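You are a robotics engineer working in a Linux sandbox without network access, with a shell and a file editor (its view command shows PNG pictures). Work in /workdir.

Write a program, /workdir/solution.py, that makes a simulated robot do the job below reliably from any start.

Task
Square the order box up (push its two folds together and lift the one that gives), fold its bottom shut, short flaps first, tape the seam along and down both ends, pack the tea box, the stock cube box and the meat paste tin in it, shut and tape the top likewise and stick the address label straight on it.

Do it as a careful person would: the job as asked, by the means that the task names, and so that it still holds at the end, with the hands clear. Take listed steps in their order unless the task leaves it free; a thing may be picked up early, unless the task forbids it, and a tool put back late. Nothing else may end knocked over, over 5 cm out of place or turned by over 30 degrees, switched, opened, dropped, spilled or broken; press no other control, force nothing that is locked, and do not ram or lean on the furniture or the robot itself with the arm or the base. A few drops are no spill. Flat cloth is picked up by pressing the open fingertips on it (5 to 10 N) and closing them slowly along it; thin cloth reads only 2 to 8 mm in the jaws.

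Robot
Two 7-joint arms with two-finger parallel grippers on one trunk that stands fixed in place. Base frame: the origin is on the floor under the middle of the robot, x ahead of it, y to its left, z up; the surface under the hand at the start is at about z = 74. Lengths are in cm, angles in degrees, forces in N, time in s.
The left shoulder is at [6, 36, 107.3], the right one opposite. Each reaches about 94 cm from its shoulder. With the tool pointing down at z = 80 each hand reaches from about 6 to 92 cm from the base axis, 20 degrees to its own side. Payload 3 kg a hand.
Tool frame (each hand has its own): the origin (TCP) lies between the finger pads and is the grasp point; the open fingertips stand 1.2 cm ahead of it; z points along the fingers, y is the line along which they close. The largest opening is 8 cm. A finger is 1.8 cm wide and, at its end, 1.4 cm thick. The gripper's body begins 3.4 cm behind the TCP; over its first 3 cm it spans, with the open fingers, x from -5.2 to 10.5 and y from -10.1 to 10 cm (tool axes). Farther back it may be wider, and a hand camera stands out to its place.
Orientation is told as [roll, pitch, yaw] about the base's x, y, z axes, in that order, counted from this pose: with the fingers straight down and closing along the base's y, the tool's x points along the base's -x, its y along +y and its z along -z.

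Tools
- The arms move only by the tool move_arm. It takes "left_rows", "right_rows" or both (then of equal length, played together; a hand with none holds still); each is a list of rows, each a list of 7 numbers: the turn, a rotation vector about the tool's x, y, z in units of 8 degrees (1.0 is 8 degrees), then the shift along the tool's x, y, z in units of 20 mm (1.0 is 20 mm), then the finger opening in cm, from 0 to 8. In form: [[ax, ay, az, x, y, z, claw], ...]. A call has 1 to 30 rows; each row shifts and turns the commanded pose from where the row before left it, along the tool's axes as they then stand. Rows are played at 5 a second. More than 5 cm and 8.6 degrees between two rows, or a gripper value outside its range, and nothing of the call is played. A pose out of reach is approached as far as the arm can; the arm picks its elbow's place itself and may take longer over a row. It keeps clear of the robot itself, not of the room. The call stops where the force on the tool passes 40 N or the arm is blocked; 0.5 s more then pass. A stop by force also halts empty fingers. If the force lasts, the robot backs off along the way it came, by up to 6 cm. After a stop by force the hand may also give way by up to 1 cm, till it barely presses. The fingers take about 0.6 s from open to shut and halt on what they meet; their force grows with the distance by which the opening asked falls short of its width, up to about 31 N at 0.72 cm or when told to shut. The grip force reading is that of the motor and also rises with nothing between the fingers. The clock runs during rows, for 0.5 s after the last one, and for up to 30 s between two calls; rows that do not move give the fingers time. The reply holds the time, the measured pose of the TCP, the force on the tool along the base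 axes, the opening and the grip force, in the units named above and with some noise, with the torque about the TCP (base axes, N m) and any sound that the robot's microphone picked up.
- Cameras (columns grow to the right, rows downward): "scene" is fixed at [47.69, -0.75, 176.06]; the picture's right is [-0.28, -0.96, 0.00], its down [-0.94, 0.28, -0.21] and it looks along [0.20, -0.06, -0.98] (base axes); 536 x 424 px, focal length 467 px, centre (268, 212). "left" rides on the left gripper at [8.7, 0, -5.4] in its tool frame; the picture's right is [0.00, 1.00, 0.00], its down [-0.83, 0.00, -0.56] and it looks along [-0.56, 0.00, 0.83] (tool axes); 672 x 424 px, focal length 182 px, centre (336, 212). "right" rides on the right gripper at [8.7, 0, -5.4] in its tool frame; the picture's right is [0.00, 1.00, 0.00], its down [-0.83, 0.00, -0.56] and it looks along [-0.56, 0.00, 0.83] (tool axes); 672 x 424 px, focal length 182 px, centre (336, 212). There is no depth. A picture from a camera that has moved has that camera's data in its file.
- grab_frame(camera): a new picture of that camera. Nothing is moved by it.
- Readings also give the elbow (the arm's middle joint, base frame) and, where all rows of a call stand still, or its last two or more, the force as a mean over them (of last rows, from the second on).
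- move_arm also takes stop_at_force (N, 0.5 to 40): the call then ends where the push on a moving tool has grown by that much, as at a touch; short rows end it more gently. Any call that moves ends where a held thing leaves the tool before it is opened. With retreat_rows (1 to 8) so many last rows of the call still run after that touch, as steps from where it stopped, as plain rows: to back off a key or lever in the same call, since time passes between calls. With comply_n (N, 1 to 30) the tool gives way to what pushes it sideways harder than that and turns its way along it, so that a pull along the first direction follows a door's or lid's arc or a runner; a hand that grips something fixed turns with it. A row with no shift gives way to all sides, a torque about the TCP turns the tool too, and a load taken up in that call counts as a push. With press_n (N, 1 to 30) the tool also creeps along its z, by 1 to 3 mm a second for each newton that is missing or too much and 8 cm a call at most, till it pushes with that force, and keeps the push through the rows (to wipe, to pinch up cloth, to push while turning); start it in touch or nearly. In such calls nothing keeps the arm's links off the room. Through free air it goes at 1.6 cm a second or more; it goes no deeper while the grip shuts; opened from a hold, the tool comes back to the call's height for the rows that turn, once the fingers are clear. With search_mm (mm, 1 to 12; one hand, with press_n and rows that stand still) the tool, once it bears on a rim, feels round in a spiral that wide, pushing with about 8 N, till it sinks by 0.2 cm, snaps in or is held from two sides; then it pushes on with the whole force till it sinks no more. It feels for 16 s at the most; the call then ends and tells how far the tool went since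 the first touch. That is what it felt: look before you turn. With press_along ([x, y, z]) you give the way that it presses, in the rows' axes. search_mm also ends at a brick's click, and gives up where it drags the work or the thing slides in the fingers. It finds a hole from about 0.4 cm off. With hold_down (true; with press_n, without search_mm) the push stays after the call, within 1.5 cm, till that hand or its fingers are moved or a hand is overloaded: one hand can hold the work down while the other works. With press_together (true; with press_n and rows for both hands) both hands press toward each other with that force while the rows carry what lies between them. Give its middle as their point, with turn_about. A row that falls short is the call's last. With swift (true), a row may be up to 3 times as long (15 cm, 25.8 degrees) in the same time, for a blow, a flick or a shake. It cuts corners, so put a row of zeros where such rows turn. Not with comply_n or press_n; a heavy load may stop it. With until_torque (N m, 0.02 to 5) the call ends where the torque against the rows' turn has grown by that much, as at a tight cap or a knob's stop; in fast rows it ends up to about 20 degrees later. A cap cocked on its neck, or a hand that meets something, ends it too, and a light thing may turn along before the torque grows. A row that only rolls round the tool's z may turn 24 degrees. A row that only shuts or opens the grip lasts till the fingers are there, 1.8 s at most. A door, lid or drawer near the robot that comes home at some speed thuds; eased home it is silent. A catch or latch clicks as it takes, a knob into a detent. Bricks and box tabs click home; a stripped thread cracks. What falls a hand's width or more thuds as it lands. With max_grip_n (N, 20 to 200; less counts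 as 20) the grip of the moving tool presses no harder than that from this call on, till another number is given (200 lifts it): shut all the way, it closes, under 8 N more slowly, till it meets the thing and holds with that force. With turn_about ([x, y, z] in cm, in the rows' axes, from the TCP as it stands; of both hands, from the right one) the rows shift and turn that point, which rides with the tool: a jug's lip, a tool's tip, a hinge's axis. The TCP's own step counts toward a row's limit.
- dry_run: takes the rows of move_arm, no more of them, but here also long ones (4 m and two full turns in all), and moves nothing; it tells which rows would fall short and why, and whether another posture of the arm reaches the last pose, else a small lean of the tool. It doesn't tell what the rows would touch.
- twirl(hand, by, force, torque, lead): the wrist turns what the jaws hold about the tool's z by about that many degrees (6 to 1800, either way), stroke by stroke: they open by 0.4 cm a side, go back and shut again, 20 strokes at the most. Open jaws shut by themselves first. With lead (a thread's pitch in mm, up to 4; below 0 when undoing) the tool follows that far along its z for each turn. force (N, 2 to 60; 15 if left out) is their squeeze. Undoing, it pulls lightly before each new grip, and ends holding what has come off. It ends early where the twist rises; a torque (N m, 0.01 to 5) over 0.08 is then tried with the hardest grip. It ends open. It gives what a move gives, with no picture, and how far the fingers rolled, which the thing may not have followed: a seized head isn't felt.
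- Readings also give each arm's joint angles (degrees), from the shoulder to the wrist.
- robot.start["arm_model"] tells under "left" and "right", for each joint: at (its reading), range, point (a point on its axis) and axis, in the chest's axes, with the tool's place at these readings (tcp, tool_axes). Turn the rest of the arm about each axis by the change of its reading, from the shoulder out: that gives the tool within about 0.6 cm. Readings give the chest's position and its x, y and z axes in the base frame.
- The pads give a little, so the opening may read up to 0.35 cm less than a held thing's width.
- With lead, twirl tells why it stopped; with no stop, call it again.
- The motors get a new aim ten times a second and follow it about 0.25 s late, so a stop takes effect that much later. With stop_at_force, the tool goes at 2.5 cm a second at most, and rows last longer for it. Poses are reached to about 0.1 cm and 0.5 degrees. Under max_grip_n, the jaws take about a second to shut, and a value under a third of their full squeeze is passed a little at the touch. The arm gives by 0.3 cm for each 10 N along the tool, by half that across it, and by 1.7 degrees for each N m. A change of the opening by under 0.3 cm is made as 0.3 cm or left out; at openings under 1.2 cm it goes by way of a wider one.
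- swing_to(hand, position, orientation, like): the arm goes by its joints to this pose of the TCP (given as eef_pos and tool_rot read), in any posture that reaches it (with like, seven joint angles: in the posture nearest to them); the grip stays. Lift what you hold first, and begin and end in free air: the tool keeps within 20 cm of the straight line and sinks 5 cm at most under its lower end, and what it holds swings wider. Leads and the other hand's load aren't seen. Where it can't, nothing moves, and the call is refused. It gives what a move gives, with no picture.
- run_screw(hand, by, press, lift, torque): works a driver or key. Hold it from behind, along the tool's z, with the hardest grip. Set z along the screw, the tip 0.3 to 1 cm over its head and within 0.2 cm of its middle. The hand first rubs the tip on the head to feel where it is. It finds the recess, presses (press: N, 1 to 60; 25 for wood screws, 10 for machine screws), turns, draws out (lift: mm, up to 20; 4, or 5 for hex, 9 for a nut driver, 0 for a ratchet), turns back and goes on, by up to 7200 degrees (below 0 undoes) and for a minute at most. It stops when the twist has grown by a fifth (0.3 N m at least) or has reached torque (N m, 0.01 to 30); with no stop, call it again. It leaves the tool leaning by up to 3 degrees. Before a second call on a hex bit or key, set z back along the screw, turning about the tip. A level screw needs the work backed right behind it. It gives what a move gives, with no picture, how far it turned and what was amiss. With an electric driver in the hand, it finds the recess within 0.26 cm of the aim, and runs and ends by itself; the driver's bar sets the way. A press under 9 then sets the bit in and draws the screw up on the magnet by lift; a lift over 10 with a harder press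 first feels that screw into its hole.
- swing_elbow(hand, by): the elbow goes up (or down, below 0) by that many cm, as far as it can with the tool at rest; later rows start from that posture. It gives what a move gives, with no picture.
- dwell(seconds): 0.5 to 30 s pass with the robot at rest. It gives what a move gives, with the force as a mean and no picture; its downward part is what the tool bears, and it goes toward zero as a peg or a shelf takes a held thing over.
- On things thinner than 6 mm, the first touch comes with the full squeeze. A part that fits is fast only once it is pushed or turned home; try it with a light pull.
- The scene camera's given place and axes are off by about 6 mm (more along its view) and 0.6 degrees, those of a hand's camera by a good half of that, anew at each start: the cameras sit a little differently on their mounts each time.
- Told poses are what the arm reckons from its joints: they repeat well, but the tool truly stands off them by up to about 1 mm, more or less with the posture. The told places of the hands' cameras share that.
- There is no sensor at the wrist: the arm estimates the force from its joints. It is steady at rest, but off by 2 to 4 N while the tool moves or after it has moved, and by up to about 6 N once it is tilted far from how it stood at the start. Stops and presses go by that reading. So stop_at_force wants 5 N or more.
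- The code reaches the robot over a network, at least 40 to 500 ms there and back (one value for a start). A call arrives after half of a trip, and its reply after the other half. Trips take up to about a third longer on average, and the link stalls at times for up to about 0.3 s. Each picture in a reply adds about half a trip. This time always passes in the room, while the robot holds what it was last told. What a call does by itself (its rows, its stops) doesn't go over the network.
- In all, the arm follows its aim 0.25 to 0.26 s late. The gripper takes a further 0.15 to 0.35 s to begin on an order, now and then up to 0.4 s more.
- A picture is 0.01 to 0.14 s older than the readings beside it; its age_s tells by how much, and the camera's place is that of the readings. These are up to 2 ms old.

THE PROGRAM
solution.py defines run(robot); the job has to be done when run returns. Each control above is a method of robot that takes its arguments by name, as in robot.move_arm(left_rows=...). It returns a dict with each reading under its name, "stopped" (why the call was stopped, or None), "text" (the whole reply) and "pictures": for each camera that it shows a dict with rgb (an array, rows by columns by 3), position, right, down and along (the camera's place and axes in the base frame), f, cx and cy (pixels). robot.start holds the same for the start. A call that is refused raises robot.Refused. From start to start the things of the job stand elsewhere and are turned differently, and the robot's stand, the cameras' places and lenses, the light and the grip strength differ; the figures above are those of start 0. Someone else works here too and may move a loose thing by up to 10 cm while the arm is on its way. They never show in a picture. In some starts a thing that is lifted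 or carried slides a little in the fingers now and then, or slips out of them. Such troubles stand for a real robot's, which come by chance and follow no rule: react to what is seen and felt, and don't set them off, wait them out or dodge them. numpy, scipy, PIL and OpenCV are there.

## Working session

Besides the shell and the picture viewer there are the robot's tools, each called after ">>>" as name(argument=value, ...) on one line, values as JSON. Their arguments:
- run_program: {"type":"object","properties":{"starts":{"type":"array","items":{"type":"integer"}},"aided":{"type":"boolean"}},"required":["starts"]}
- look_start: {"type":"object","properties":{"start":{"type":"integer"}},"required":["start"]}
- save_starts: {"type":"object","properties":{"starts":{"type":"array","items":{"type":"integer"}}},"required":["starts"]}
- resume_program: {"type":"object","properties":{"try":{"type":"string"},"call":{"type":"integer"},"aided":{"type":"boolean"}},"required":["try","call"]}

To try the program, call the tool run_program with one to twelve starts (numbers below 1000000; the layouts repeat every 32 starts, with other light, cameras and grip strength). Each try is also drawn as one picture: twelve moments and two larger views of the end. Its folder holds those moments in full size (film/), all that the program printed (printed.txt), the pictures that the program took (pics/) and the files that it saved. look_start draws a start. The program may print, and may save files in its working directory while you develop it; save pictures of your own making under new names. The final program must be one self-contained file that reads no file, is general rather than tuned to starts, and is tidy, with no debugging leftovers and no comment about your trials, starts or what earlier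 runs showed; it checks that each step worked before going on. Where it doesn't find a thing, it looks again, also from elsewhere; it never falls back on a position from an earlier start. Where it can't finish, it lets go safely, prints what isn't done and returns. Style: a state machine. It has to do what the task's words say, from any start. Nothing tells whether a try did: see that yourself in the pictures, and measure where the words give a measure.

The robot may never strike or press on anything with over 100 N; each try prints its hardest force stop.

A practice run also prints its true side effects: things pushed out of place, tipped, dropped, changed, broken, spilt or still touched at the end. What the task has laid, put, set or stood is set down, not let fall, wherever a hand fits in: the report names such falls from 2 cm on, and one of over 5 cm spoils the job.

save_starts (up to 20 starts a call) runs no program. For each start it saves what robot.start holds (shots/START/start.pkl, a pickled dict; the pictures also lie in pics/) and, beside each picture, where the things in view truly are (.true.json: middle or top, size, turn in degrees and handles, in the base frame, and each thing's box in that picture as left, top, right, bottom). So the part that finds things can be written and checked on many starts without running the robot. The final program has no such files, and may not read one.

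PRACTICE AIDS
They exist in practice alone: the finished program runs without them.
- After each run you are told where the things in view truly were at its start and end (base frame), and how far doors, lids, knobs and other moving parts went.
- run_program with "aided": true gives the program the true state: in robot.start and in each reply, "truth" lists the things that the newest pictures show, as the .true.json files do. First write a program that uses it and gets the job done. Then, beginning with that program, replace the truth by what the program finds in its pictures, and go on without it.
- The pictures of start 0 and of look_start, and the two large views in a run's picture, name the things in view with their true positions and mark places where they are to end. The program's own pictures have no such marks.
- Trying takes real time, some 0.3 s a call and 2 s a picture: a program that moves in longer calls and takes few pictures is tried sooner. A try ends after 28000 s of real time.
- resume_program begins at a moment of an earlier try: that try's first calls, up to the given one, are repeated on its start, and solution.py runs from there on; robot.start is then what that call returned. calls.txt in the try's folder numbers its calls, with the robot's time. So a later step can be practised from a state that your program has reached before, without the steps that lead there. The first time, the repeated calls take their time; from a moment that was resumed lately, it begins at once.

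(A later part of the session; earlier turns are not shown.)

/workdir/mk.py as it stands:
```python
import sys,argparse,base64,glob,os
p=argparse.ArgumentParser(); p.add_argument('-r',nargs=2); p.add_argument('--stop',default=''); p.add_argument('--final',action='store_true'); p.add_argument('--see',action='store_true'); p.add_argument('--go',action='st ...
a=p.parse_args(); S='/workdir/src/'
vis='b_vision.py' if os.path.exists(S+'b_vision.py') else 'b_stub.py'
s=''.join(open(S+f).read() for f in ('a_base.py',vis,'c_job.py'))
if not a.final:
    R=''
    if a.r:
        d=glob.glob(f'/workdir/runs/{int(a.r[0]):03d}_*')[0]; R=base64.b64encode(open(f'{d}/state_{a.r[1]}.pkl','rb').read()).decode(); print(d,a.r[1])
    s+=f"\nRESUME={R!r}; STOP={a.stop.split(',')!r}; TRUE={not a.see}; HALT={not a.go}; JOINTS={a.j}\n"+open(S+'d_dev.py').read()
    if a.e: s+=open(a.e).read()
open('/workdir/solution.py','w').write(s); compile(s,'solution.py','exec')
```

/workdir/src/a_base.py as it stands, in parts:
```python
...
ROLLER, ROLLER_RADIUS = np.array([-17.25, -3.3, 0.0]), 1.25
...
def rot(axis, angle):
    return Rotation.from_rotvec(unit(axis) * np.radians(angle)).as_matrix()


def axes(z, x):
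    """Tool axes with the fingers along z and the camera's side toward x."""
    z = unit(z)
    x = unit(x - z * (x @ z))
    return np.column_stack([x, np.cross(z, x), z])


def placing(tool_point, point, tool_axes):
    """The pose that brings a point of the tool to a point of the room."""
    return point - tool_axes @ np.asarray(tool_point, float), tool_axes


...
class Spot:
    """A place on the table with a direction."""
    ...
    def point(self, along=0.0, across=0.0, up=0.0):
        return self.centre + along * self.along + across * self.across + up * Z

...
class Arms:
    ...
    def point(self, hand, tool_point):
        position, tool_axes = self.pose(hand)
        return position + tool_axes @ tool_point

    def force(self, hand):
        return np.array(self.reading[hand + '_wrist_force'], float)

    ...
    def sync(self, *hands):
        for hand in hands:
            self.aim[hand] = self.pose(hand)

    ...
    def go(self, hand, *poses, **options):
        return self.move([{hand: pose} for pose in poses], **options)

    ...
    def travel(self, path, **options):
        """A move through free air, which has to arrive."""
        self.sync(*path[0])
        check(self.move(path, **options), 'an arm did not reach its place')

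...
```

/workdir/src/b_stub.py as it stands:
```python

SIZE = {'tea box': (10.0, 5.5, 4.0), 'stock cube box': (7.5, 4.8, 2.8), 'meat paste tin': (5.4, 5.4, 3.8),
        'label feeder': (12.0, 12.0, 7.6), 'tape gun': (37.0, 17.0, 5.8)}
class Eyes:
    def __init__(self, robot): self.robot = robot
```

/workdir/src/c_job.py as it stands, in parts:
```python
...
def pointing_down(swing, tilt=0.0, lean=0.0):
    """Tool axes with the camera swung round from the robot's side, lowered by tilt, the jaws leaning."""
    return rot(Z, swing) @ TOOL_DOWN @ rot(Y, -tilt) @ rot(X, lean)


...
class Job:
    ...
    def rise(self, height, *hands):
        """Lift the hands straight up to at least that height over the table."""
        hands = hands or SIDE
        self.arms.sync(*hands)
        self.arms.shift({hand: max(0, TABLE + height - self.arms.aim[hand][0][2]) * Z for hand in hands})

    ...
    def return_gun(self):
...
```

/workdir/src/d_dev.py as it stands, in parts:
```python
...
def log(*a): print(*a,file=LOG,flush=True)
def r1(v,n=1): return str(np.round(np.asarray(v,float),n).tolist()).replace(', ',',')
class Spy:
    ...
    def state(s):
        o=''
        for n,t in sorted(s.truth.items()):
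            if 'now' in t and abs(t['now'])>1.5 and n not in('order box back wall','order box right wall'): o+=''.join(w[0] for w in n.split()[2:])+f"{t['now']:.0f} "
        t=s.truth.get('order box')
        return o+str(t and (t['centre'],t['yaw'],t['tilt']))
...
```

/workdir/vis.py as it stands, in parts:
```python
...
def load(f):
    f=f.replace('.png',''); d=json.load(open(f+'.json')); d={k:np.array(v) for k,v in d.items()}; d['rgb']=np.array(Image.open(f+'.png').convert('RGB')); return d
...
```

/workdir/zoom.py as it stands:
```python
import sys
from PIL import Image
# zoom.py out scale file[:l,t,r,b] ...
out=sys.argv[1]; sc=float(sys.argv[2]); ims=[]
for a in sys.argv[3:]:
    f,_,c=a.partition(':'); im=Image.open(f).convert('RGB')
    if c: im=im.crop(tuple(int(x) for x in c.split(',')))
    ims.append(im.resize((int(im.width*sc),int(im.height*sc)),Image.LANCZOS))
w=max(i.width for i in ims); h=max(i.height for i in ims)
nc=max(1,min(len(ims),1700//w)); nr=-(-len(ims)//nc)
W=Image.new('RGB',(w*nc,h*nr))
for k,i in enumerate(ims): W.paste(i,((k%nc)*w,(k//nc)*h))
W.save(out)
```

```bash
cd /workdir && cat runs/038_start2/log.txt
```

```text
== stand_on_end call 15 t35
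16 t39 l[55.8,12.7,39.1] F[0,0,0] w8.00 r[55.8,-31.3,39.0] F[2,-1,1] w8.00  
   BOX lying [69.0,-10.6,12.0] lw64 ([68.2, -6.8, 74.2], -78.0, 0)
19 t44 l[65.0,5.7,28.6] F[0,0,1] w4.49 r[72.1,-30.2,28.4] F[6,1,2] w4.49  
20 t46 l[65.1,4.6,10.2] F[2,1,0] w4.49 r[71.9,-29.1,10.2] F[4,2,2] w4.49  
21 t50 l[65.6,2.7,11.4] F[0,8,-2] w4.52 r[70.9,-24.3,11.4] F[6,-6,2] w4.52  
22 t51 l[65.6,2.7,11.7] F[0,11,-1] w4.52 r[70.9,-24.3,11.7] F[5,-9,-1] w4.52  
23 t52 l[65.7,2.7,12.9] F[0,11,-2] w4.52 r[70.9,-24.3,12.9] F[7,-8,0] w4.52  
24 t57 l[65.0,7.4,21.3] F[2,10,-1] w4.52 r[64.6,-20.1,21.8] F[2,-6,1] w4.49  
25 t60 l[65.0,7.4,14.2] F[1,10,1] w4.52 r[64.6,-20.1,14.7] F[4,-7,6] w4.49  
26 t62 l[64.9,8.9,14.2] F[1,0,0] w4.49 r[64.4,-21.6,14.7] F[4,4,3] w4.49  
27 t65 l[65.2,15.3,36.1] F[2,1,1] w4.49 r[64.8,-28.1,36.4] F[4,1,1] w4.49  
== fold_short_flaps call 27 t65
28 t70 l[49.0,15.7,39.0] F[1,0,0] w8.00 r[48.9,-28.3,39.0] F[1,-2,1] w8.00  
   BOX open [62.3,-6.4,-91.9] lw91 ([53.6, -6.2, 87.6], -92.0, 90)
31 t72 l[63.4,12.1,32.8] F[1,0,1] w8.00 r[62.2,-24.9,32.7] F[1,0,1] w8.00  
32 t76 l[63.4,12.2,27.7] F[1,0,2] w8.00 r[62.2,-25.0,27.7] F[0,-1,2] w8.00  
33 t81 l[63.2,4.7,17.9] F[0,-5,4] w8.00 r[62.6,-17.6,17.8] F[0,3,3] w8.00  
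34 t83 l[63.3,7.2,16.0] F[0,-6,0] w8.00 r[62.5,-20.0,15.8] F[2,6,1] w8.00  
35 t86 l[63.4,7.2,16.0] F[0,-5,0] w8.00 r[62.5,-20.1,15.8] F[2,6,1] w8.00  
36 t88 l[63.2,6.7,21.2] F[0,-1,0] w8.00 r[62.4,-19.5,21.2] F[0,2,0] w8.00  
37 t90 l[63.3,6.7,32.9] F[0,0,-1] w8.00 r[62.3,-19.5,32.8] F[2,0,2] w8.00  
== turn_lengthwise call 37 t90
38 t92 l[49.4,15.6,39.0] F[0,0,1] w8.00 r[49.5,-28.3,39.0] F[1,-2,2] w8.00  
   BOX short flaps shut [62.4,-6.6,-93.8] lbf100 lw88 rbf101 ([53.7, -5.7, 87.6], -94.0, 90)
41 t96 r[53.8,-6.1,33.1] F[0,-2,1] w4.99  
42 t98 r[53.8,-6.1,25.0] F[0,-1,3] w4.99  
43 t99 r[53.8,-6.2,25.0] F[0,-1,2] w0.31  
44 t102 r[60.1,-15.1,25.1] F[-1,0,0] w0.31  
45 t103 r[60.1,-15.1,25.1] F[-1,0,-1] w4.02  
46 t105 r[60.1,-15.0,33.1] F[0,-1,1] w4.02  
47 t107 r[54.2,-9.5,37.0] F[2,-1,2] w4.02  
== fold_long_flaps call 47 t107
48 t112 l[48.8,15.6,39.0] F[1,0,-1] w8.00 r[49.0,-28.4,39.0] F[2,0,0] w8.00  
   BOX short flaps shut [61.8,-6.5,-12.3] lbf96 lw88 rbf96 ([59.6, -15.0, 87.6], -12.0, 90)
51 t116 l[64.7,6.4,33.3] F[2,0,0] w4.99 r[58.9,-19.3,33.4] F[2,-2,0] w4.99  
52 t118 l[64.4,4.8,25.3] F[2,0,0] w4.99 r[59.3,-17.8,25.4] F[3,-1,2] w4.99  
53 t121 l[63.2,-1.0,22.6] F[2,2,7] w4.99 r[60.6,-12.0,22.5] F[0,-4,10] w4.99  
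54 t123 l[63.0,-2.2,20.4] F[2,2,7] w4.99 r[60.9,-10.9,20.3] F[2,-4,8] w4.99  
55 t125 l[63.7,1.5,24.7] F[2,0,0] w4.99 r[60.0,-14.5,24.6] F[2,-1,0] w4.99  
56 t126 l[64.2,4.3,35.7] F[1,1,-2] w4.99 r[59.4,-17.3,35.7] F[2,0,1] w4.99  
== tape call 56 t126
END bbf44 fbf44 lbf89 lw88 rbf91 ([59.7, -15.0, 87.6], -12.0, 90)
```

```bash
cd /workdir && python mk.py -r 38 56 --stop pack
```

```text
/workdir/runs/038_start2 56
```

>>> resume_program(try="runs/038_start2", call=56, aided=true)

```text
start 2: the program ran to its end; ended at 198 s after 33 calls; force stops 0; side effects: order box back bottom is still touched; order gun is still touched; picture: runs/039_start2/film.png
truly, at the start (base frame, cm): order box middle [66.0, 3.9, 74.2], turned -78.0 degrees; tea box middle [62.3, 26.2, 76.0], turned -25.0 degrees; order box inside top [61.6, 3.0, 82.8], turned -78.0 degrees; stock cube box middle [71.2, -34.9, 75.4], turned -179.0 degrees; meat paste tin middle [55.9, -30.9, 75.9], turned -151.0 degrees; address label middle [80.3, 27.4, 81.5], turned -104.0 degrees; order box left wall middle [65.3, 7.3, 74.9], turned to 2.0 degrees (shut 90.0, open 0.0); order box left bottom flap middle [56.5, 5.5, 74.9], turned to 0.0 degrees (shut 90.0, open 0.0); order box left top flap middle [74.1, 9.1, 74.9], turned to 0.0 degrees (shut 90.0, open 0.0); order box back bottom flap middle [60.2, -14.7, 75.2], turned to 0.0 degrees (shut 90.0, open 0.0); order box right bottom flap middle [61.3, -18.0, 74.5], turned to -0.0 degrees (shut 90.0, open 0.0); label feeder middle [82.8, 26.7, 77.7], turned -104.0 degrees; order box back wall middle [69.4, -12.8, 75.2], turned to 178.0 degrees (shut 90.0, open 0.0); order box front bottom flap middle [56.8, 2.0, 74.2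], turned to 0.0 degrees (shut 90.0, open 0.0); order box right wall middle [70.1, -16.2, 74.5], turned to 2.0 degrees (shut 90.0, open 0.0); order box front top flap middle [75.2, 5.7, 74.2], turned to 0.0 degrees (shut 90.0, open 0.0)
truly, at the end (base frame, cm): order box middle [60.0, -15.1, 87.6], turned -11.0 degrees; tea box middle [62.3, 26.2, 76.0], turned -25.0 degrees; order box inside top [61.7, -6.6, 92.1], turned -11.0 degrees; stock cube box middle [71.2, -34.9, 75.4], turned -179.0 degrees; meat paste tin middle [55.9, -30.9, 75.9], turned -151.0 degrees; address label middle [80.3, 27.4, 81.5], turned -104.0 degrees; order box back bottom flap middle [63.2, -2.5, 92.7], turned to 90.3 degrees (shut 90.0, open 0.0); red tape gun middle [36.2, -1.0, 94.8], turned -13.0 degrees; order box back wall middle [64.1, 1.8, 87.6], turned to 92.3 degrees (shut 90.0, open 0.0); order box right bottom flap middle [69.8, -8.1, 92.2], turned to 91.1 degrees (shut 90.0, open 0.0); order box front bottom flap middle [60.8, -10.9, 92.7], turned to 90.3 degrees (shut 90.0, open 0.0); order box left bottom flap middle [54.3, -5.3, 92.3], turned to 90.0 degrees (shut 90.0, open 0.0); order box back top flap middle [64.1, 1.7, 78.3], turned to 0.8 degrees (shut 90.0, open 0.0); order box left wall middle [50.1, -4.3, 87.6], turned to 87.7 degrees (shut 90.0, open 0.0); order box left top flap middle [50.1, -4.3, 78.7], turned to 0.0 degrees (shut 90.0, open 0.0); order box front top flap middle [60.0, -15.1, 78.3], turned to 0.6 degrees (shut 90.0, open 0.0)
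truly, parts that move: order box left wall turns from 90 (shut) to 0 (open) degrees: 2 at the start, 2 to 93.1 on the way, 87.7 at the end; order box left bottom flap turns from 90 (shut) to 0 (open) degrees: 0 at the start, 0 to 155.5 on the way, 90 at the end; order box left top flap turns from 90 (shut) to 0 (open) degrees: 0 at the start, 0 to 0 on the way, 0 at the end; order box back bottom flap turns from 90 (shut) to 0 (open) degrees: 0 at the start, 0 to 90.3 on the way, 90.3 at the end; order box right bottom flap turns from 90 (shut) to 0 (open) degrees: -0 at the start, -0 to 159.3 on the way, 91.1 at the end; order box back wall turns from 90 (shut) to 0 (open) degrees: 178 at the start, 86.9 to 178 on the way, 92.3 at the end; order box front bottom flap turns from 90 (shut) to 0 (open) degrees: 0 at the start, 0 to 90.3 on the way, 90.3 at the end; order box right wall turns from 90 (shut) to 0 (open) degrees: 2 at the start, 2 to 93.1 on the way, 87.7 at the end
SETBACK tape the tape did not take on the near end
```

```bash
cd /workdir && cat runs/039_start2/log.txt
```

```text
== tape call 56 t126
57 t129 l[48.9,15.6,38.9] F[2,0,1] w8.00 r[48.9,-28.5,38.9] F[3,0,1] w8.00  
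   BOX long flaps ajar [61.8,-6.6,-12.3] bbf44 fbf44 lbf89 lw88 rbf91 ([59.7, -15.0, 87.6], -12.0, 90)
60 t132 l[54.2,-5.0,30.3] F[1,1,0] w8.00  
61 t134 l[54.2,-5.1,20.8] F[0,1,11] w7.92  
62 t135 l[54.2,-5.1,20.6] F[-1,1,12] w7.88  
63 t136 l[54.2,-5.1,20.3] F[0,1,14] w7.84  
64 t137 l[54.2,-5.2,20.3] F[-1,1,17] w7.84  
65 t138 l[54.2,-5.2,20.3] F[-1,1,19] w7.84  
66 t140 r[61.7,-55.2,24.9] F[0,-2,2] w8.00  
   THING tape gun [70.3, -52.6, 76.9] 16.0 0
68 t143 r[67.6,-55.4,8.8] F[0,-1,1] w4.99  
69 t146 r[67.6,-55.3,2.8] F[1,-1,2] w4.99  
70 t147 r[67.6,-55.3,2.9] F[2,-2,4] w2.18  
71 t150 r[67.6,-55.3,20.8] F[1,-1,-6] w2.18  
72 t156 r[73.1,-27.5,33.1] F[5,2,-4] w2.18  
73 t159 r[80.1,-10.7,30.8] F[5,2,-4] w2.18  
74 t163 r[77.5,-10.2,35.6] F[10,1,-4] w2.22  heard: rip, rip
75 t165 r[73.7,-9.2,38.0] F[6,1,-4] w2.18  heard: rip
76 t167 r[73.7,-9.2,37.8] F[5,1,0] w2.18 TOUCH 
77 t170 r[64.9,-7.2,37.5] F[7,1,7] w2.18  heard: rip
78 t173 l[59.3,18.2,28.3] F[1,-2,1] w8.00  
79 t178 l[65.5,0.9,21.5] F[0,1,1] w6.01  
80 t180 l[65.6,1.0,20.3] F[0,0,6] w6.01  
81 t180 l[65.6,1.0,20.3] F[0,0,13] w6.01  
82 t181 l[65.7,0.9,20.3] F[1,0,19] w6.01  
83 t182 l[65.7,0.9,20.3] F[1,0,19] w6.01  
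84 t183 l[65.7,0.9,20.3] F[1,0,21] w6.01  
85 t188 r[49.4,-3.8,37.5] F[6,0,7] w2.18  heard: rip, rip, rip, rip
86 t191 r[34.1,-0.3,26.4] F[6,1,4] w2.18  heard: rip
87 t194 r[32.4,0.0,24.8] F[4,2,-2] w2.18  
88 t196 r[32.6,-0.0,24.8] F[4,2,-2] w2.18 TOUCH heard: rip
89 t198 r[32.7,-0.2,19.8] F[5,2,-3] w2.18  
SETBACK the tape did not take on the near end
END bbf90 fbf90 lbf90 lw88 rbf91 ([60.0, -15.1, 87.6], -11.0, 90)
```

```bash
cd /workdir && ls runs/039_start2/film && cat runs/030_start2/printed.txt | tail -40; ls runs/030_start2
```

```text
00_34s.png
01_46s.png
02_60s.png
03_72s.png
04_89s.png
05_102s.png
06_111s.png
07_125s.png
08_141s.png
09_159s.png
10_179s.png
11_198s.png
242 l[68.9,0.5,94.3] F[2,-1,0] w6.0 stopped in row 4 (left hand): the force on the tool changed by as much as was asked; the c
243 l[69.0,0.5,94.3] F[2,-1,5] w6.0 
   >> heard: rip
254 r[38.6,-6.1,100.4] F[5,1,4] w2.2 
257 r[36.8,-6.0,98.8] F[5,1,-1] w2.2 
260 r[37.9,-6.1,98.8] F[1,1,-2] w2.2 
wall -12.881192782382577
263 r[38.0,-6.0,93.8] F[5,1,-2] w2.2 
   down t263 F [2 0 6] [ 5  1 -2]     bbf90 fbf90 lbf90 lw88 rbf90  ([67.8, -15.0, 87.6], 3.0, 90)
266 r[39.8,-6.1,97.3] F[5,1,-4] w2.2 
268 r[41.8,-6.0,99.6] F[4,2,-5] w2.2 
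269 r[43.5,-6.1,101.0] F[3,2,-4] w2.2 
271 r[45.0,-6.0,102.0] F[5,3,-2] w2.2 
   >> heard: snap
272 r[46.5,-6.0,102.9] F[2,1,-3] w2.2 
274 r[44.7,-6.1,102.9] F[6,1,-2] w2.2 
   away t274 F [2 0 6] [ 6  1 -2]     bbf90 fbf90 lbf90 lw88 rbf90  ([67.9, -15.0, 87.6], 3.0, 90)
276 r[41.6,-6.1,102.8] F[6,1,-4] w2.2 
   away t276 F [2 0 6] [ 6  1 -4]     bbf90 fbf90 lbf90 lw88 rbf90  ([67.9, -15.0, 87.6], 3.0, 90)
calls.txt
film
film.png
pics
printed.txt
solution.py
```

View /workdir/runs/039_start2/film.png

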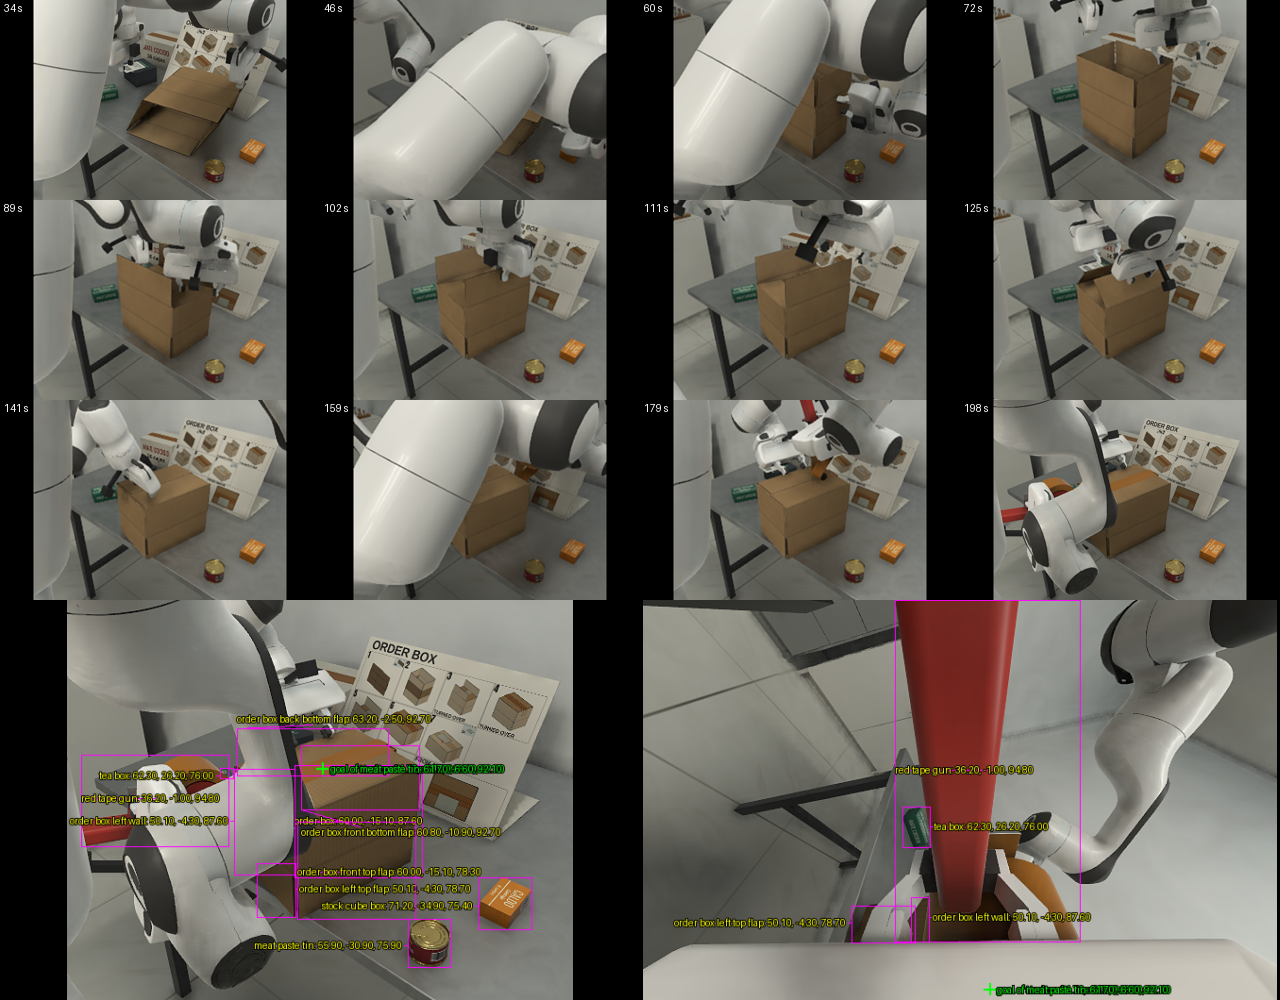

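```bash
cd /workdir && tail -45 runs/030_start2/solution.py; echo ------; tail -40 runs/029_start2/printed.txt
```

```text
def both(b,L,**kw): return b.move([x[0] for x in L],[x[1] for x in L],**kw)
def square(b):
    t=b.truth['order box']; u=head(t['yaw']+90); v=np.cross(Z,u)
    M=np.array(t['centre'])-8.5*v; M[2]=74
    RL=frame(-Z,x=v); RR=frame(-Z,x=-v)
    tl=[-.9,0,1.2]; tr=[-.9,0,1.0]
    level=lambda th: np.degrees(np.arctan2(17*sind(th),24+17*cosd(th)))
    def P(th,sq,dz=0,ph=None,lean=None,shift=0):
        if ph is None: ph=level(th)*np.interp(th,[40,80],[0,1])
        if lean is None: lean=max(0,th-ph-42)
        A=24*(v*cosd(ph)+Z*sind(ph)); C=17*(-v*cosd(th-ph)+Z*sind(th-ph))
        o=M-shift*v-(A+C)@v/2*v+(.35+dz)*Z; e=np.interp(th,[2,90],[0,.25])-sq
        w=th-ph-lean; back=max(0,4.3*sind(w)-5.8*cosd(w))/sind(th-ph)
        return at(o+A+(e+back)*v,rot(u,-lean)@RL,tl),at(o+C-e*v,RR,tr)
    both(b,[P(2,-.8,12)],claw=4)
    both(b,[P(2,-.8,2),P(2,-.8)],v=1.5)
    both(b,[P(2,.4),P(7,.4),P(7,.9)],v=.2); rep(b,'push')
    both(b,[P(x,np.interp(x,[7,25],[.9,.4])) for x in np.linspace(7,131,22)[1:]],v=1.2); rep(b,'over')
    both(b,[P(120,.4),P(110,.4),P(103,.4,ph=30,shift=1),P(98,.4,ph=20,lean=36,shift=2),P(92,.4,ph=10,lean=30,shift=3),P(86,.4,ph=4,lean=20,shift=3),P(80,.4,ph=0,lean=10,shift=3)],v=1.2); rep(b,'down')
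    both(b,[P(80,-2,ph=0,lean=10,shift=3),P(80,-3,3,ph=0,lean=0,shift=3)],v=.5); rep(b,'free')
    b.move([(b.cmd['left'][0]+14*Z,RL)],[(b.cmd['right'][0]+2*Z-3*v,RR)]); rep(b,'up')
def swing(b,h,pose,like=None):
    p,R=pose; kw={'like':like} if like else {}
    o=b.note(b.r.swing_to(hand=h,position=p.tolist(),orientation=Rot.from_matrix(R@R0).as_euler('xyz',degrees=True).tolist(),**kw)); b.cmd[h]=(p,R)
    if o['stopped']: b.show(h)
def standing(b):
    """centre on the table, direction to the left wall"""
    for c in ('scene','left','right'): b.pic(c)
    T=b.truth; t=T['order box']; e=head(t['yaw']+180); l=np.array(T['order box left wall']['centre']); r=np.array(T['order box right wall']['centre'])
    M=(l+r)/2; M[2]=74; return M,unit((l-r)*[1,1,0])
def run(robot):
    b=Bot(robot); b.quiet=False; b.claw['right']=0
    M=np.array([67.0,-6,74.]); e=X; l=Y
    G=lambda x,z,t=0: at(M+x*e+z*Z,rot(l,-t)@frame(l,x=Z),[-17.25,-3.3,0])
    b.by('left',-1.5*Z,v=.1,stop_at_force=6); b.by('left',-.3*Z)
    b.go('right',[G(-11,19.9,40),G(-11.5,19.7,60),G(-12.2,19.6,78)],v=.4,w=5)
    b.go('right',[G(-13.5,19.4,78),G(-14,18.6,78),G(-14,18,78)],v=.3); b.cmd['right']=b.pose('right')
    b.go('right',[G(-12.8,18,78)],v=.1,stop_at_force=6); p,R=b.pose('right'); w=(p+R@[-17.25,-3.3,0])[0]-M[0]; print('wall',w)
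    b.go('right',[G(w+.15,18,78),G(w+.15,13,78)],v=.5); rep(b,'down'); b.pic('left')
    for t in (65,55,48,42,36,30,24):
        o=b.go('right',[G(w,13,t)],v=.5,w=3)
        if 'snap' in o['text'] or b.last['right_width']>2.4: break
    b.pic('left')
    b.go('right',[G(w-2,13,t)],v=.5); rep(b,'away')
    b.go('right',[G(w-5,13,t)],v=.5); rep(b,'away'); b.pic('left')
------
190 l[58.5,-6.2,94.4] F[0,1,13] w7.9 ERR[ 0.  -0.   0.5] 
209 r[85.2,-6.0,105.2] F[7,1,-1] w2.2 
    gun [-3.1  1.8  0.2] [ 6.2 -0.   0.1] [86.7, 117.5] 105.15 2.18
   far t209 F [ 1  2 12] [ 7  1 -1]     bbf90 fbf90 lbf90 lw88 rbf90  ([66.7, -14.6, 87.6], 0.0, 90)
   >> heard: rip
211 r[83.2,-6.2,105.3] F[12,2,-2] w2.2 ERR[ 0.2 -0.2  0.3] 
   >> heard: rip
214 r[83.1,-6.2,110.0] F[9,2,-3] w2.2 ERR[ 0.2 -0.2  0.2] 
218 r[79.2,-6.1,112.4] F[6,2,-1] w2.2 
   >> heard: rip
220 r[79.2,-6.0,111.6] F[6,1,3] w2.2 stopped in row 11 (right hand): the force on the tool changed by as much as was asked; the
top 19.843234587679376
    gun [-3.2  1.6  0.2] [ 6.3 -0.1  0.2] [92.6, 125.1] 111.65 2.18
   >> heard: rip
225 r[70.1,-6.0,111.4] F[8,4,6] w2.2 
   top t225 F [0 1 1] [8 4 6]     bbf90 fbf90 lbf90 lw88 rbf90  ([66.7, -14.7, 87.6], 0.0, 90)
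    gun [-3.1  1.7  0.2] [ 6.2 -0.   0.1] [92.5, 125.7] 111.41 2.18
   >> heard: rip, rip
238 r[62.1,-6.1,111.4] F[7,2,10] w2.2 
   >> heard: rip, rip
241 r[54.0,-6.1,111.4] F[7,2,9] w2.2 
   >> heard: rip
252 r[38.4,-6.1,100.1] F[4,1,4] w2.2 
    gun [-3.1  1.8  0.1] [ 6.3 -0.2  0. ] [92.6, 109.9] 100.11 2.22
255 r[36.8,-6.1,98.7] F[5,1,-1] w2.2 
258 r[37.9,-6.1,98.6] F[4,2,-2] w2.2 
wall -12.864254135543334
    gun [-3.2  1.7  0.1] [6.3 0.  0.1] [90.3, 108.9] 98.61 2.18
261 r[38.0,-6.0,93.6] F[5,1,0] w2.2 
   down t261 F [ 1 -1  0] [5 1 0]     bbf90 fbf90 lbf90 lw88 rbf90  ([67.6, -14.7, 87.6], 1.0, 90)
    gun [-3.1  1.6  0.1] [ 6.2 -0.   0.1] [85.3, 104.0] 93.65 2.18
   q l [10, 35, 13, 97, 66, 48, 63]
   q r [-70, 75, 80, 156, 71, 19, -63]
```

View /workdir/runs/030_start2/film/11_276s.png

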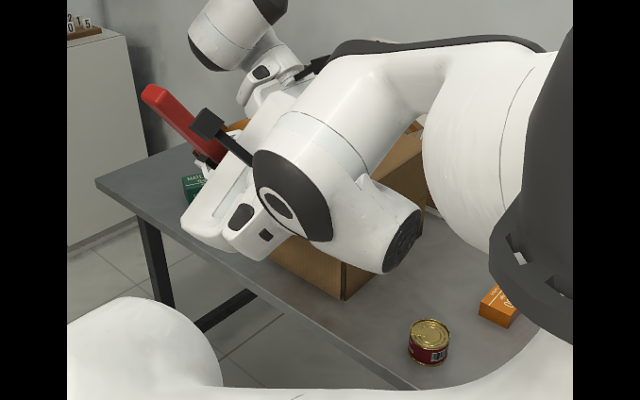

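```bash
cd /workdir && ls runs/039_start2/pics v | head -80; f=$(ls runs/039_start2/pics/*right.png | tail -1); python zoom.py v/a.png 2.2 $f
```

```text
runs/039_start2/pics:
079_left.json
079_left.png
080_right.json
080_right.png
090_right.json
090_right.png

v:
a.png
b.png
c.png
m0.png
m1.png
```

View /workdir/v/a.png

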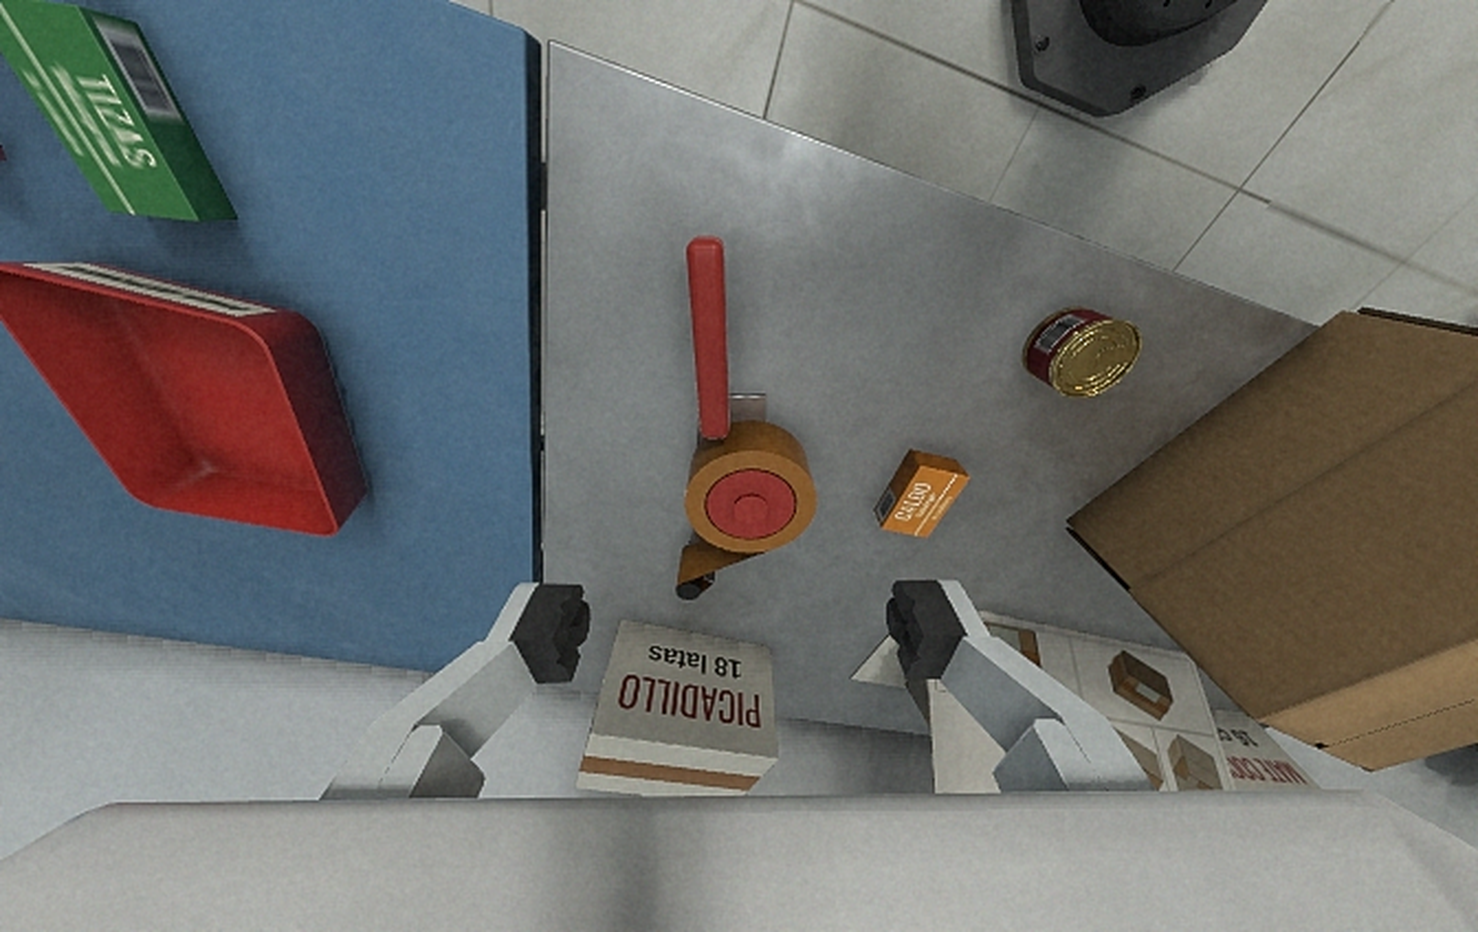

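```bash
cd /workdir && cat > e.py <<'EOF'
def experiment(job,spy):
    arms=job.arms; spy.n=87; arms.reading=spy.r.start; arms.sync('left','right'); arms.claw.update(left=6,right=0)
    box=job.box=Spot(61.8,-6.6,-12.3); roller=ROLLER+[-.12,0,0]; tail=-5.6
    def gun(along, up, tilt=0.0, across=0.0):
        return placing(roller, box.point(along, across, job.deck + up), rot(box.across, -tilt) @ axes(box.across, Z))
    def roll(*points, **options):
        r=arms.go('right', *[gun(*point) for point in points], pivot=roller, **options)
        o=arms.point('right', roller) - box.point(up=job.deck); log('    roller',r1([o@box.along,o[2]],2),'L',r1(arms.force('left'),0)); return o@box.along
    push=(gun(0,0,78)[1].T@box.along).tolist()
    w=roll(*[(-14,-0.9,78)]*6,press_n=8,press_along=push)
    w=roll((-14,tail,78),step=.4,press_n=8,press_along=push)
    arms.sync('right')
    for tilt in (60,48, 41, 35, 29, 23):
        roll((w, tail, tilt), step=0.5, turn=3)
        if 'snap' in arms.heard: break
    roll((w - 5, tail, tilt), step=1)
    arms.go('right', gun(w - 5, 0, tilt), gun(w - 5, 0, 10, -24), step=2.5, turn=6)
    job.return_gun(); job.rise(job.deck+12,'left')
    arms.travel([{'left':(box.point(-16,6,36),pointing_down(0,20))},{'left':(box.point(-22,0,24),pointing_down(0,20))}],claw=8)
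    spy.grab_frame(camera='left'); log(spy.state())
    arms.travel([{'left':(box.point(-16,6,36),pointing_down(0,0))},{'left':(box.point(10,0,36),pointing_down(90,0))},{'left':(box.point(19,0,26),pointing_down(170,0))}],claw=8)
    spy.grab_frame(camera='left'); log(spy.state())
EOF
python mk.py -r 39 56 -e e.py
```

```text
/workdir/runs/039_start2 56
```

>>> resume_program(try="runs/039_start2", call=87, aided=true)

```text
start 2: the program ran to its end; ended at 233 s after 16 calls; force stops 0; side effects: none; picture: runs/040_start2/film.png
truly, at the start (base frame, cm): order box middle [66.0, 3.9, 74.2], turned -78.0 degrees; tea box middle [62.3, 26.2, 76.0], turned -25.0 degrees; order box inside top [61.6, 3.0, 82.8], turned -78.0 degrees; stock cube box middle [71.2, -34.9, 75.4], turned -179.0 degrees; meat paste tin middle [55.9, -30.9, 75.9], turned -151.0 degrees; address label middle [80.3, 27.4, 81.5], turned -104.0 degrees; order box left wall middle [65.3, 7.3, 74.9], turned to 2.0 degrees (shut 90.0, open 0.0); order box left bottom flap middle [56.5, 5.5, 74.9], turned to 0.0 degrees (shut 90.0, open 0.0); order box left top flap middle [74.1, 9.1, 74.9], turned to 0.0 degrees (shut 90.0, open 0.0); order box back bottom flap middle [60.2, -14.7, 75.2], turned to 0.0 degrees (shut 90.0, open 0.0); order box right bottom flap middle [61.3, -18.0, 74.5], turned to -0.0 degrees (shut 90.0, open 0.0); label feeder middle [82.8, 26.7, 77.7], turned -104.0 degrees; order box back wall middle [69.4, -12.8, 75.2], turned to 178.0 degrees (shut 90.0, open 0.0); order box front bottom flap middle [56.8, 2.0, 74.2], turned to 0.0 degrees (shut 90.0, open 0.0); order box right wall middle [70.1, -16.2, 74.5], turned to 2.0 degrees (shut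 90.0, open 0.0); order box front top flap middle [75.2, 5.7, 74.2], turned to 0.0 degrees (shut 90.0, open 0.0)
truly, at the end (base frame, cm): order box middle [61.8, -16.1, 87.6], turned -7.0 degrees; tea box middle [62.3, 26.2, 76.0], turned -25.0 degrees; order box inside top [63.0, -7.5, 92.1], turned -7.0 degrees; stock cube box middle [71.2, -34.9, 75.4], turned -179.0 degrees; meat paste tin middle [55.9, -30.9, 75.9], turned -151.0 degrees; address label middle [80.3, 27.4, 81.5], turned -104.0 degrees; order box right bottom flap middle [71.1, -8.4, 92.3], turned to 91.0 degrees (shut 90.0, open 0.0); order box back bottom flap middle [64.2, -3.2, 92.7], turned to 90.2 degrees (shut 90.0, open 0.0); order box front bottom flap middle [62.4, -11.8, 92.7], turned to 90.2 degrees (shut 90.0, open 0.0); red tape gun middle [70.4, -52.5, 76.9], turned 16.0 degrees; order box left bottom flap middle [55.5, -6.6, 92.3], turned to 90.0 degrees (shut 90.0, open 0.0); order box right wall middle [75.4, -9.1, 87.6], turned to 87.7 degrees (shut 90.0, open 0.0); order box back wall middle [64.7, 1.0, 87.6], turned to 92.3 degrees (shut 90.0, open 0.0); order box left wall middle [51.2, -5.9, 87.6], turned to 87.7 degrees (shut 90.0, open 0.0); order box right top flap middle [75.4, -9.1, 78.7], turned to -0.0 degrees (shut 90.0, open 0.0); order box back top flap middle [64.7, 1.0, 78.3], turned to 0.5 degrees (shut 90.0, open 0.0)
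truly, parts that move: order box left wall turns from 90 (shut) to 0 (open) degrees: 2 at the start, 2 to 87.7 on the way, 87.7 at the end; order box left bottom flap turns from 90 (shut) to 0 (open) degrees: 0 at the start, 0 to 90.2 on the way, 90 at the end; order box left top flap turns from 90 (shut) to 0 (open) degrees: 0 at the start, 0 to 0 on the way, 0 at the end; order box back bottom flap turns from 90 (shut) to 0 (open) degrees: 0 at the start, 0 to 90.3 on the way, 90.2 at the end; order box right bottom flap turns from 90 (shut) to 0 (open) degrees: -0 at the start, -0 to 91 on the way, 91 at the end; order box back wall turns from 90 (shut) to 0 (open) degrees: 178 at the start, 92.3 to 178 on the way, 92.3 at the end; order box front bottom flap turns from 90 (shut) to 0 (open) degrees: 0 at the start, 0 to 90.3 on the way, 90.2 at the end; order box right wall turns from 90 (shut) to 0 (open) degrees: 2 at the start, 2 to 87.7 on the way, 87.7 at the end
Traceback (most recent call last):
  File "solution.py", line 837, in run
    if 'experiment' in globals(): experiment(job,spy)
                                  ~~~~~~~~~~^^^^^^^^^
  File "solution.py", line 862, in experiment
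    arms.travel([{'left':(box.point(-16,6,36),pointing_down(0,0))},{'left':(box.point(10,0,36),pointing_down(90,0))},{'left':(box.point(19,0,26),pointing_down(170,0))}],claw=8)
    ~~~~~~~~~~~^^^^^^^^^^^^^^^^^^^^^^^^^^^^^^^^^^^^^^^^^^^^^^^^^^^^^^^^^^^^^^^^^^^^^^^^^^^^^^^^^^^^^^^^^^^^^^^^^^^^^^^^^^^^^^^^^^^^^^^^^^^^^^^^^^^^^^^^^^^^^^^^^^^^^^^^^^^^^^^^^
  File "solution.py", line 205, in travel
    check(self.move(path, **options), 'an arm did not reach its place')
    ~~~~~^^^^^^^^^^^^^^^^^^^^^^^^^^^^^^^^^^^^^^^^^^^^^^^^^^^^^^^^^^^^^^
  File "solution.py", line 39, in check
    raise Setback(trouble)
<run_path>.Setback: an arm did not reach its place
```

```bash
cd /workdir && cat runs/040_start2/log.txt; python zoom.py v/a.png 1.25 runs/040_start2/pics/*left.png
```

```text
88 t196 r[33.0,-0.3,24.8] F[-4,4,-2] w2.18  heard: rip
    roller [-13.2,-1.07] L [1.0,-0.0,20.0]
89 t198 r[34.2,-0.5,20.2] F[-2,4,-2] w2.18  heard: rip
    roller [-12.05,-5.73] L [1.0,0.0,20.0]
90 t200 r[37.0,-1.3,24.8] F[1,2,-5] w2.22  
    roller [-11.95,-5.62] L [1.0,0.0,20.0]
91 t202 r[39.7,-1.9,27.4] F[2,1,-3] w2.22  
    roller [-11.87,-5.52] L [1.0,-0.0,21.0]
92 t203 r[41.4,-2.2,28.6] F[1,1,-4] w2.22  heard: snap
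    roller [-11.94,-5.55] L [1.0,-0.0,20.0]
93 t204 r[36.6,-1.2,28.5] F[6,0,-2] w2.22  
    roller [-16.67,-5.5] L [0.0,-0.0,19.0]
94 t208 r[40.2,-26.6,36.6] F[6,0,-3] w2.22  
95 t215 r[66.6,-52.5,21.9] F[0,0,-4] w2.18  
96 t217 r[67.6,-55.1,5.8] F[1,-1,-2] w2.18  
97 t220 r[67.6,-55.2,2.9] F[2,0,1] w2.18 TOUCH 
98 t222 r[67.6,-55.1,2.9] F[2,-1,2] w4.99  
99 t223 r[67.6,-55.0,24.0] F[0,0,1] w4.99  
100 t225 l[65.7,0.9,30.9] F[1,0,0] w6.01  
101 t229 l[40.3,-1.9,24.0] F[1,0,1] w8.00  
bbf90 fbf90 lbf90 lw88 rbf91 ([61.8, -16.1, 87.6], -7.0, 90)
103 t233 l[69.2,-7.7,36.0] F[0,1,0] w8.00  
END bbf90 fbf90 lbf90 lw88 rbf91 ([61.8, -16.1, 87.6], -7.0, 90)
```

View /workdir/v/a.png

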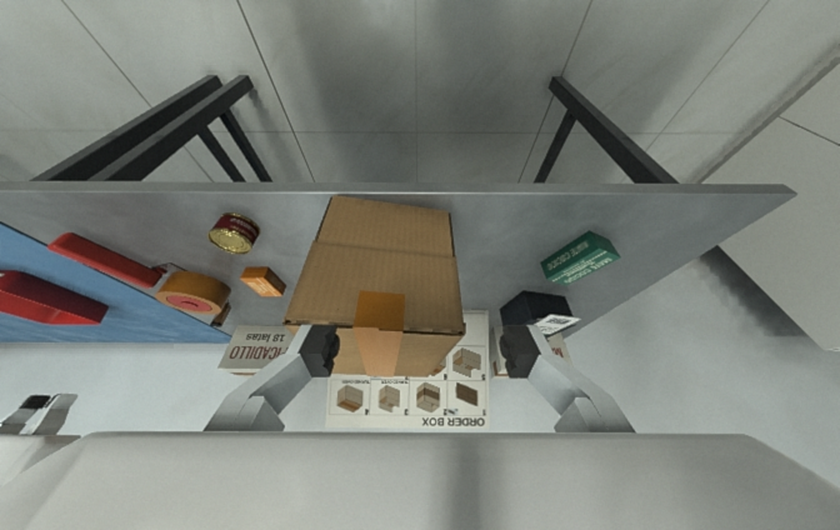

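```bash
cd /workdir && cat vis.py | head -40; ls runs/040_start2/pics; cat runs/040_start2/pics/*left.json | head -20; python zoom.py v/a.png 5 $(ls runs/040_start2/pics/*left.png):210,140,410,350
```

```text
import json,numpy as np,cv2
from PIL import Image
def load(f):
    f=f.replace('.png',''); d=json.load(open(f+'.json')); d={k:np.array(v) for k,v in d.items()}; d['rgb']=np.array(Image.open(f+'.png').convert('RGB')); return d
def proj(c,P):
    q=np.asarray(P,float)-c['position']; z=q@c['along']
    return np.stack([c['cx']+c['f']*(q@c['right'])/z,c['cy']+c['f']*(q@c['down'])/z],-1)
def ortho(c,o,a,b,ra,rb,s):
    A,B=np.meshgrid(np.arange(ra[0],ra[1],1/s),np.arange(rb[0],rb[1],1/s))
    P=np.array(o)+A[...,None]*np.array(a)+B[...,None]*np.array(b)
    uv=(proj(c,P)-.5).astype(np.float32)
    im=cv2.remap(c['rgb'],uv[...,0],uv[...,1],cv2.INTER_CUBIC)
    return im
def grid(im,ra,rb,s,step=2):
    im=im.copy(); ov=im.copy()
    for x in np.arange(np.ceil(ra[0]/step)*step,ra[1],step):
        k=int((x-ra[0])*s); cv2.line(ov,(k,0),(k,im.shape[0]),(0,255,255),1)
    for x in np.arange(np.ceil(rb[0]/step)*step,rb[1],step):
        k=int((x-rb[0])*s); cv2.line(ov,(0,k),(im.shape[1],k),(0,255,255),1)
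    im=cv2.addWeighted(ov,.35,im,.65,0)
    for x in np.arange(np.ceil(ra[0]/step)*step,ra[1],step): cv2.putText(im,f'{x:g}',(int((x-ra[0])*s)+2,12),0,.4,(0,0,255))
    for x in np.arange(np.ceil(rb[0]/step)*step,rb[1],step): cv2.putText(im,f'{x:g}',(2,int((x-rb[0])*s)-2),0,.4,(0,0,255))
    return im
135_left.json
135_left.png
{"position": [30.49, -1.94, 99.9], "right": [-0.0006, 1.0, 0.0], "down": [0.5869, 0.0004, 0.8097], "along": [0.8097, 0.0006, -0.5869], "f": 182.1, "cx": 336.0, "cy": 212.0, "age_s": 0.045}
```

View /workdir/v/a.png

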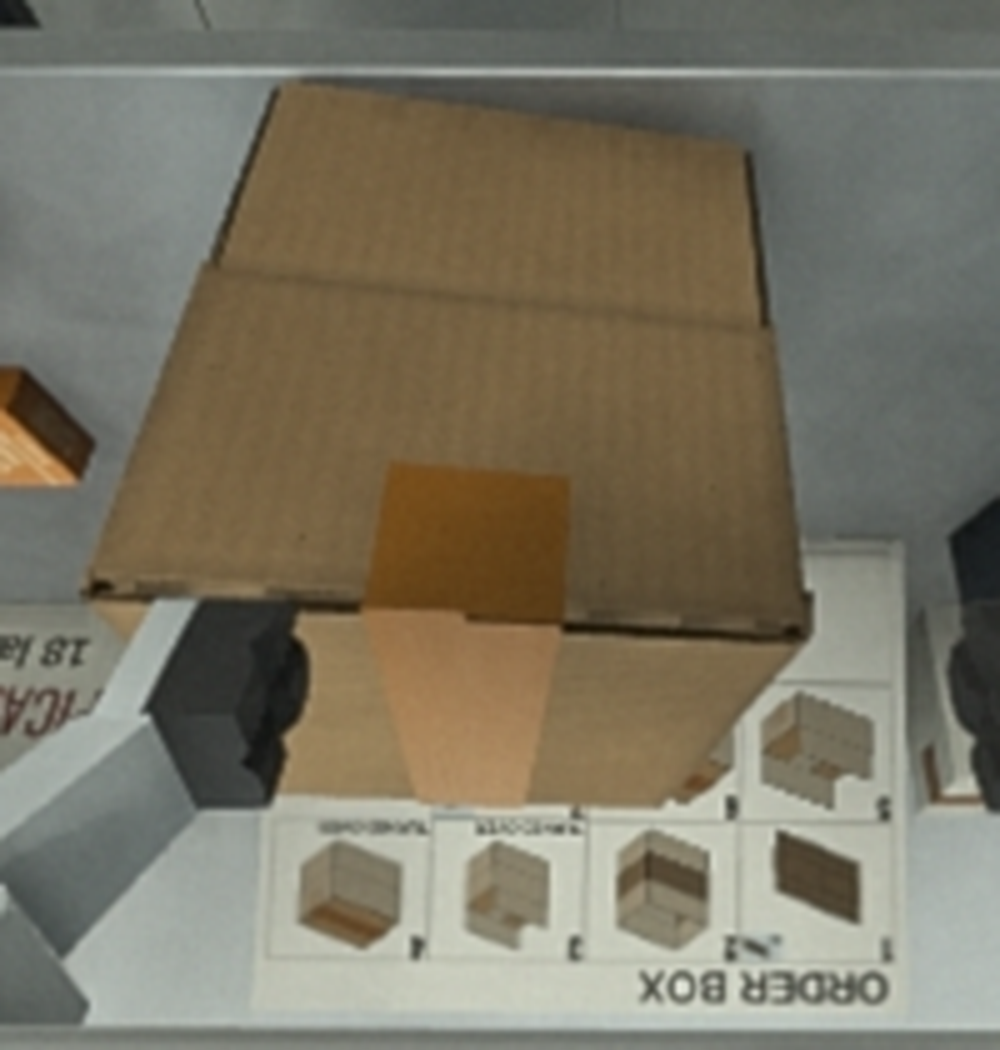

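```bash
cd /workdir && cat > e.py <<'EOF'
def experiment(job,spy):
    arms=job.arms
    for y,z in ((3,92),(-12,92),(-4,84)):
        R=pointing_down(0,35)
        cam=np.array([83.,y,z+5]); 
        if z==84: cam=np.array([80.,y,z+1])
        arms.travel([{'left':(cam-R@np.array([8.7,0,-5.4])-[4,0,0],R)}],claw=8)
        spy.grab_frame(camera='left')
EOF
python mk.py -e e.py; python -c "
from vis import *
c=load('runs/040_start2/pics/135_left.png')
e=np.array([np.cos(np.radians(-9)),np.sin(np.radians(-9)),0]); p0=np.array([51.2,-5.9,0])-.18*e
for u,v in ((480,470),(465,615),(490,293)):
    d=c['along']+c['right']*(210+u/5-336)/c['f']+c['down']*(140+v/5-212)/c['f']; t=(p0-c['position'])@e/(d@e); print(c['position']+t*d)
"
```

```text
[51.03855373 -5.76869007 88.48884962]
[51.04181873 -5.74807564 92.30248805]
[50.9959442  -6.03771602 82.6072083 ]
```

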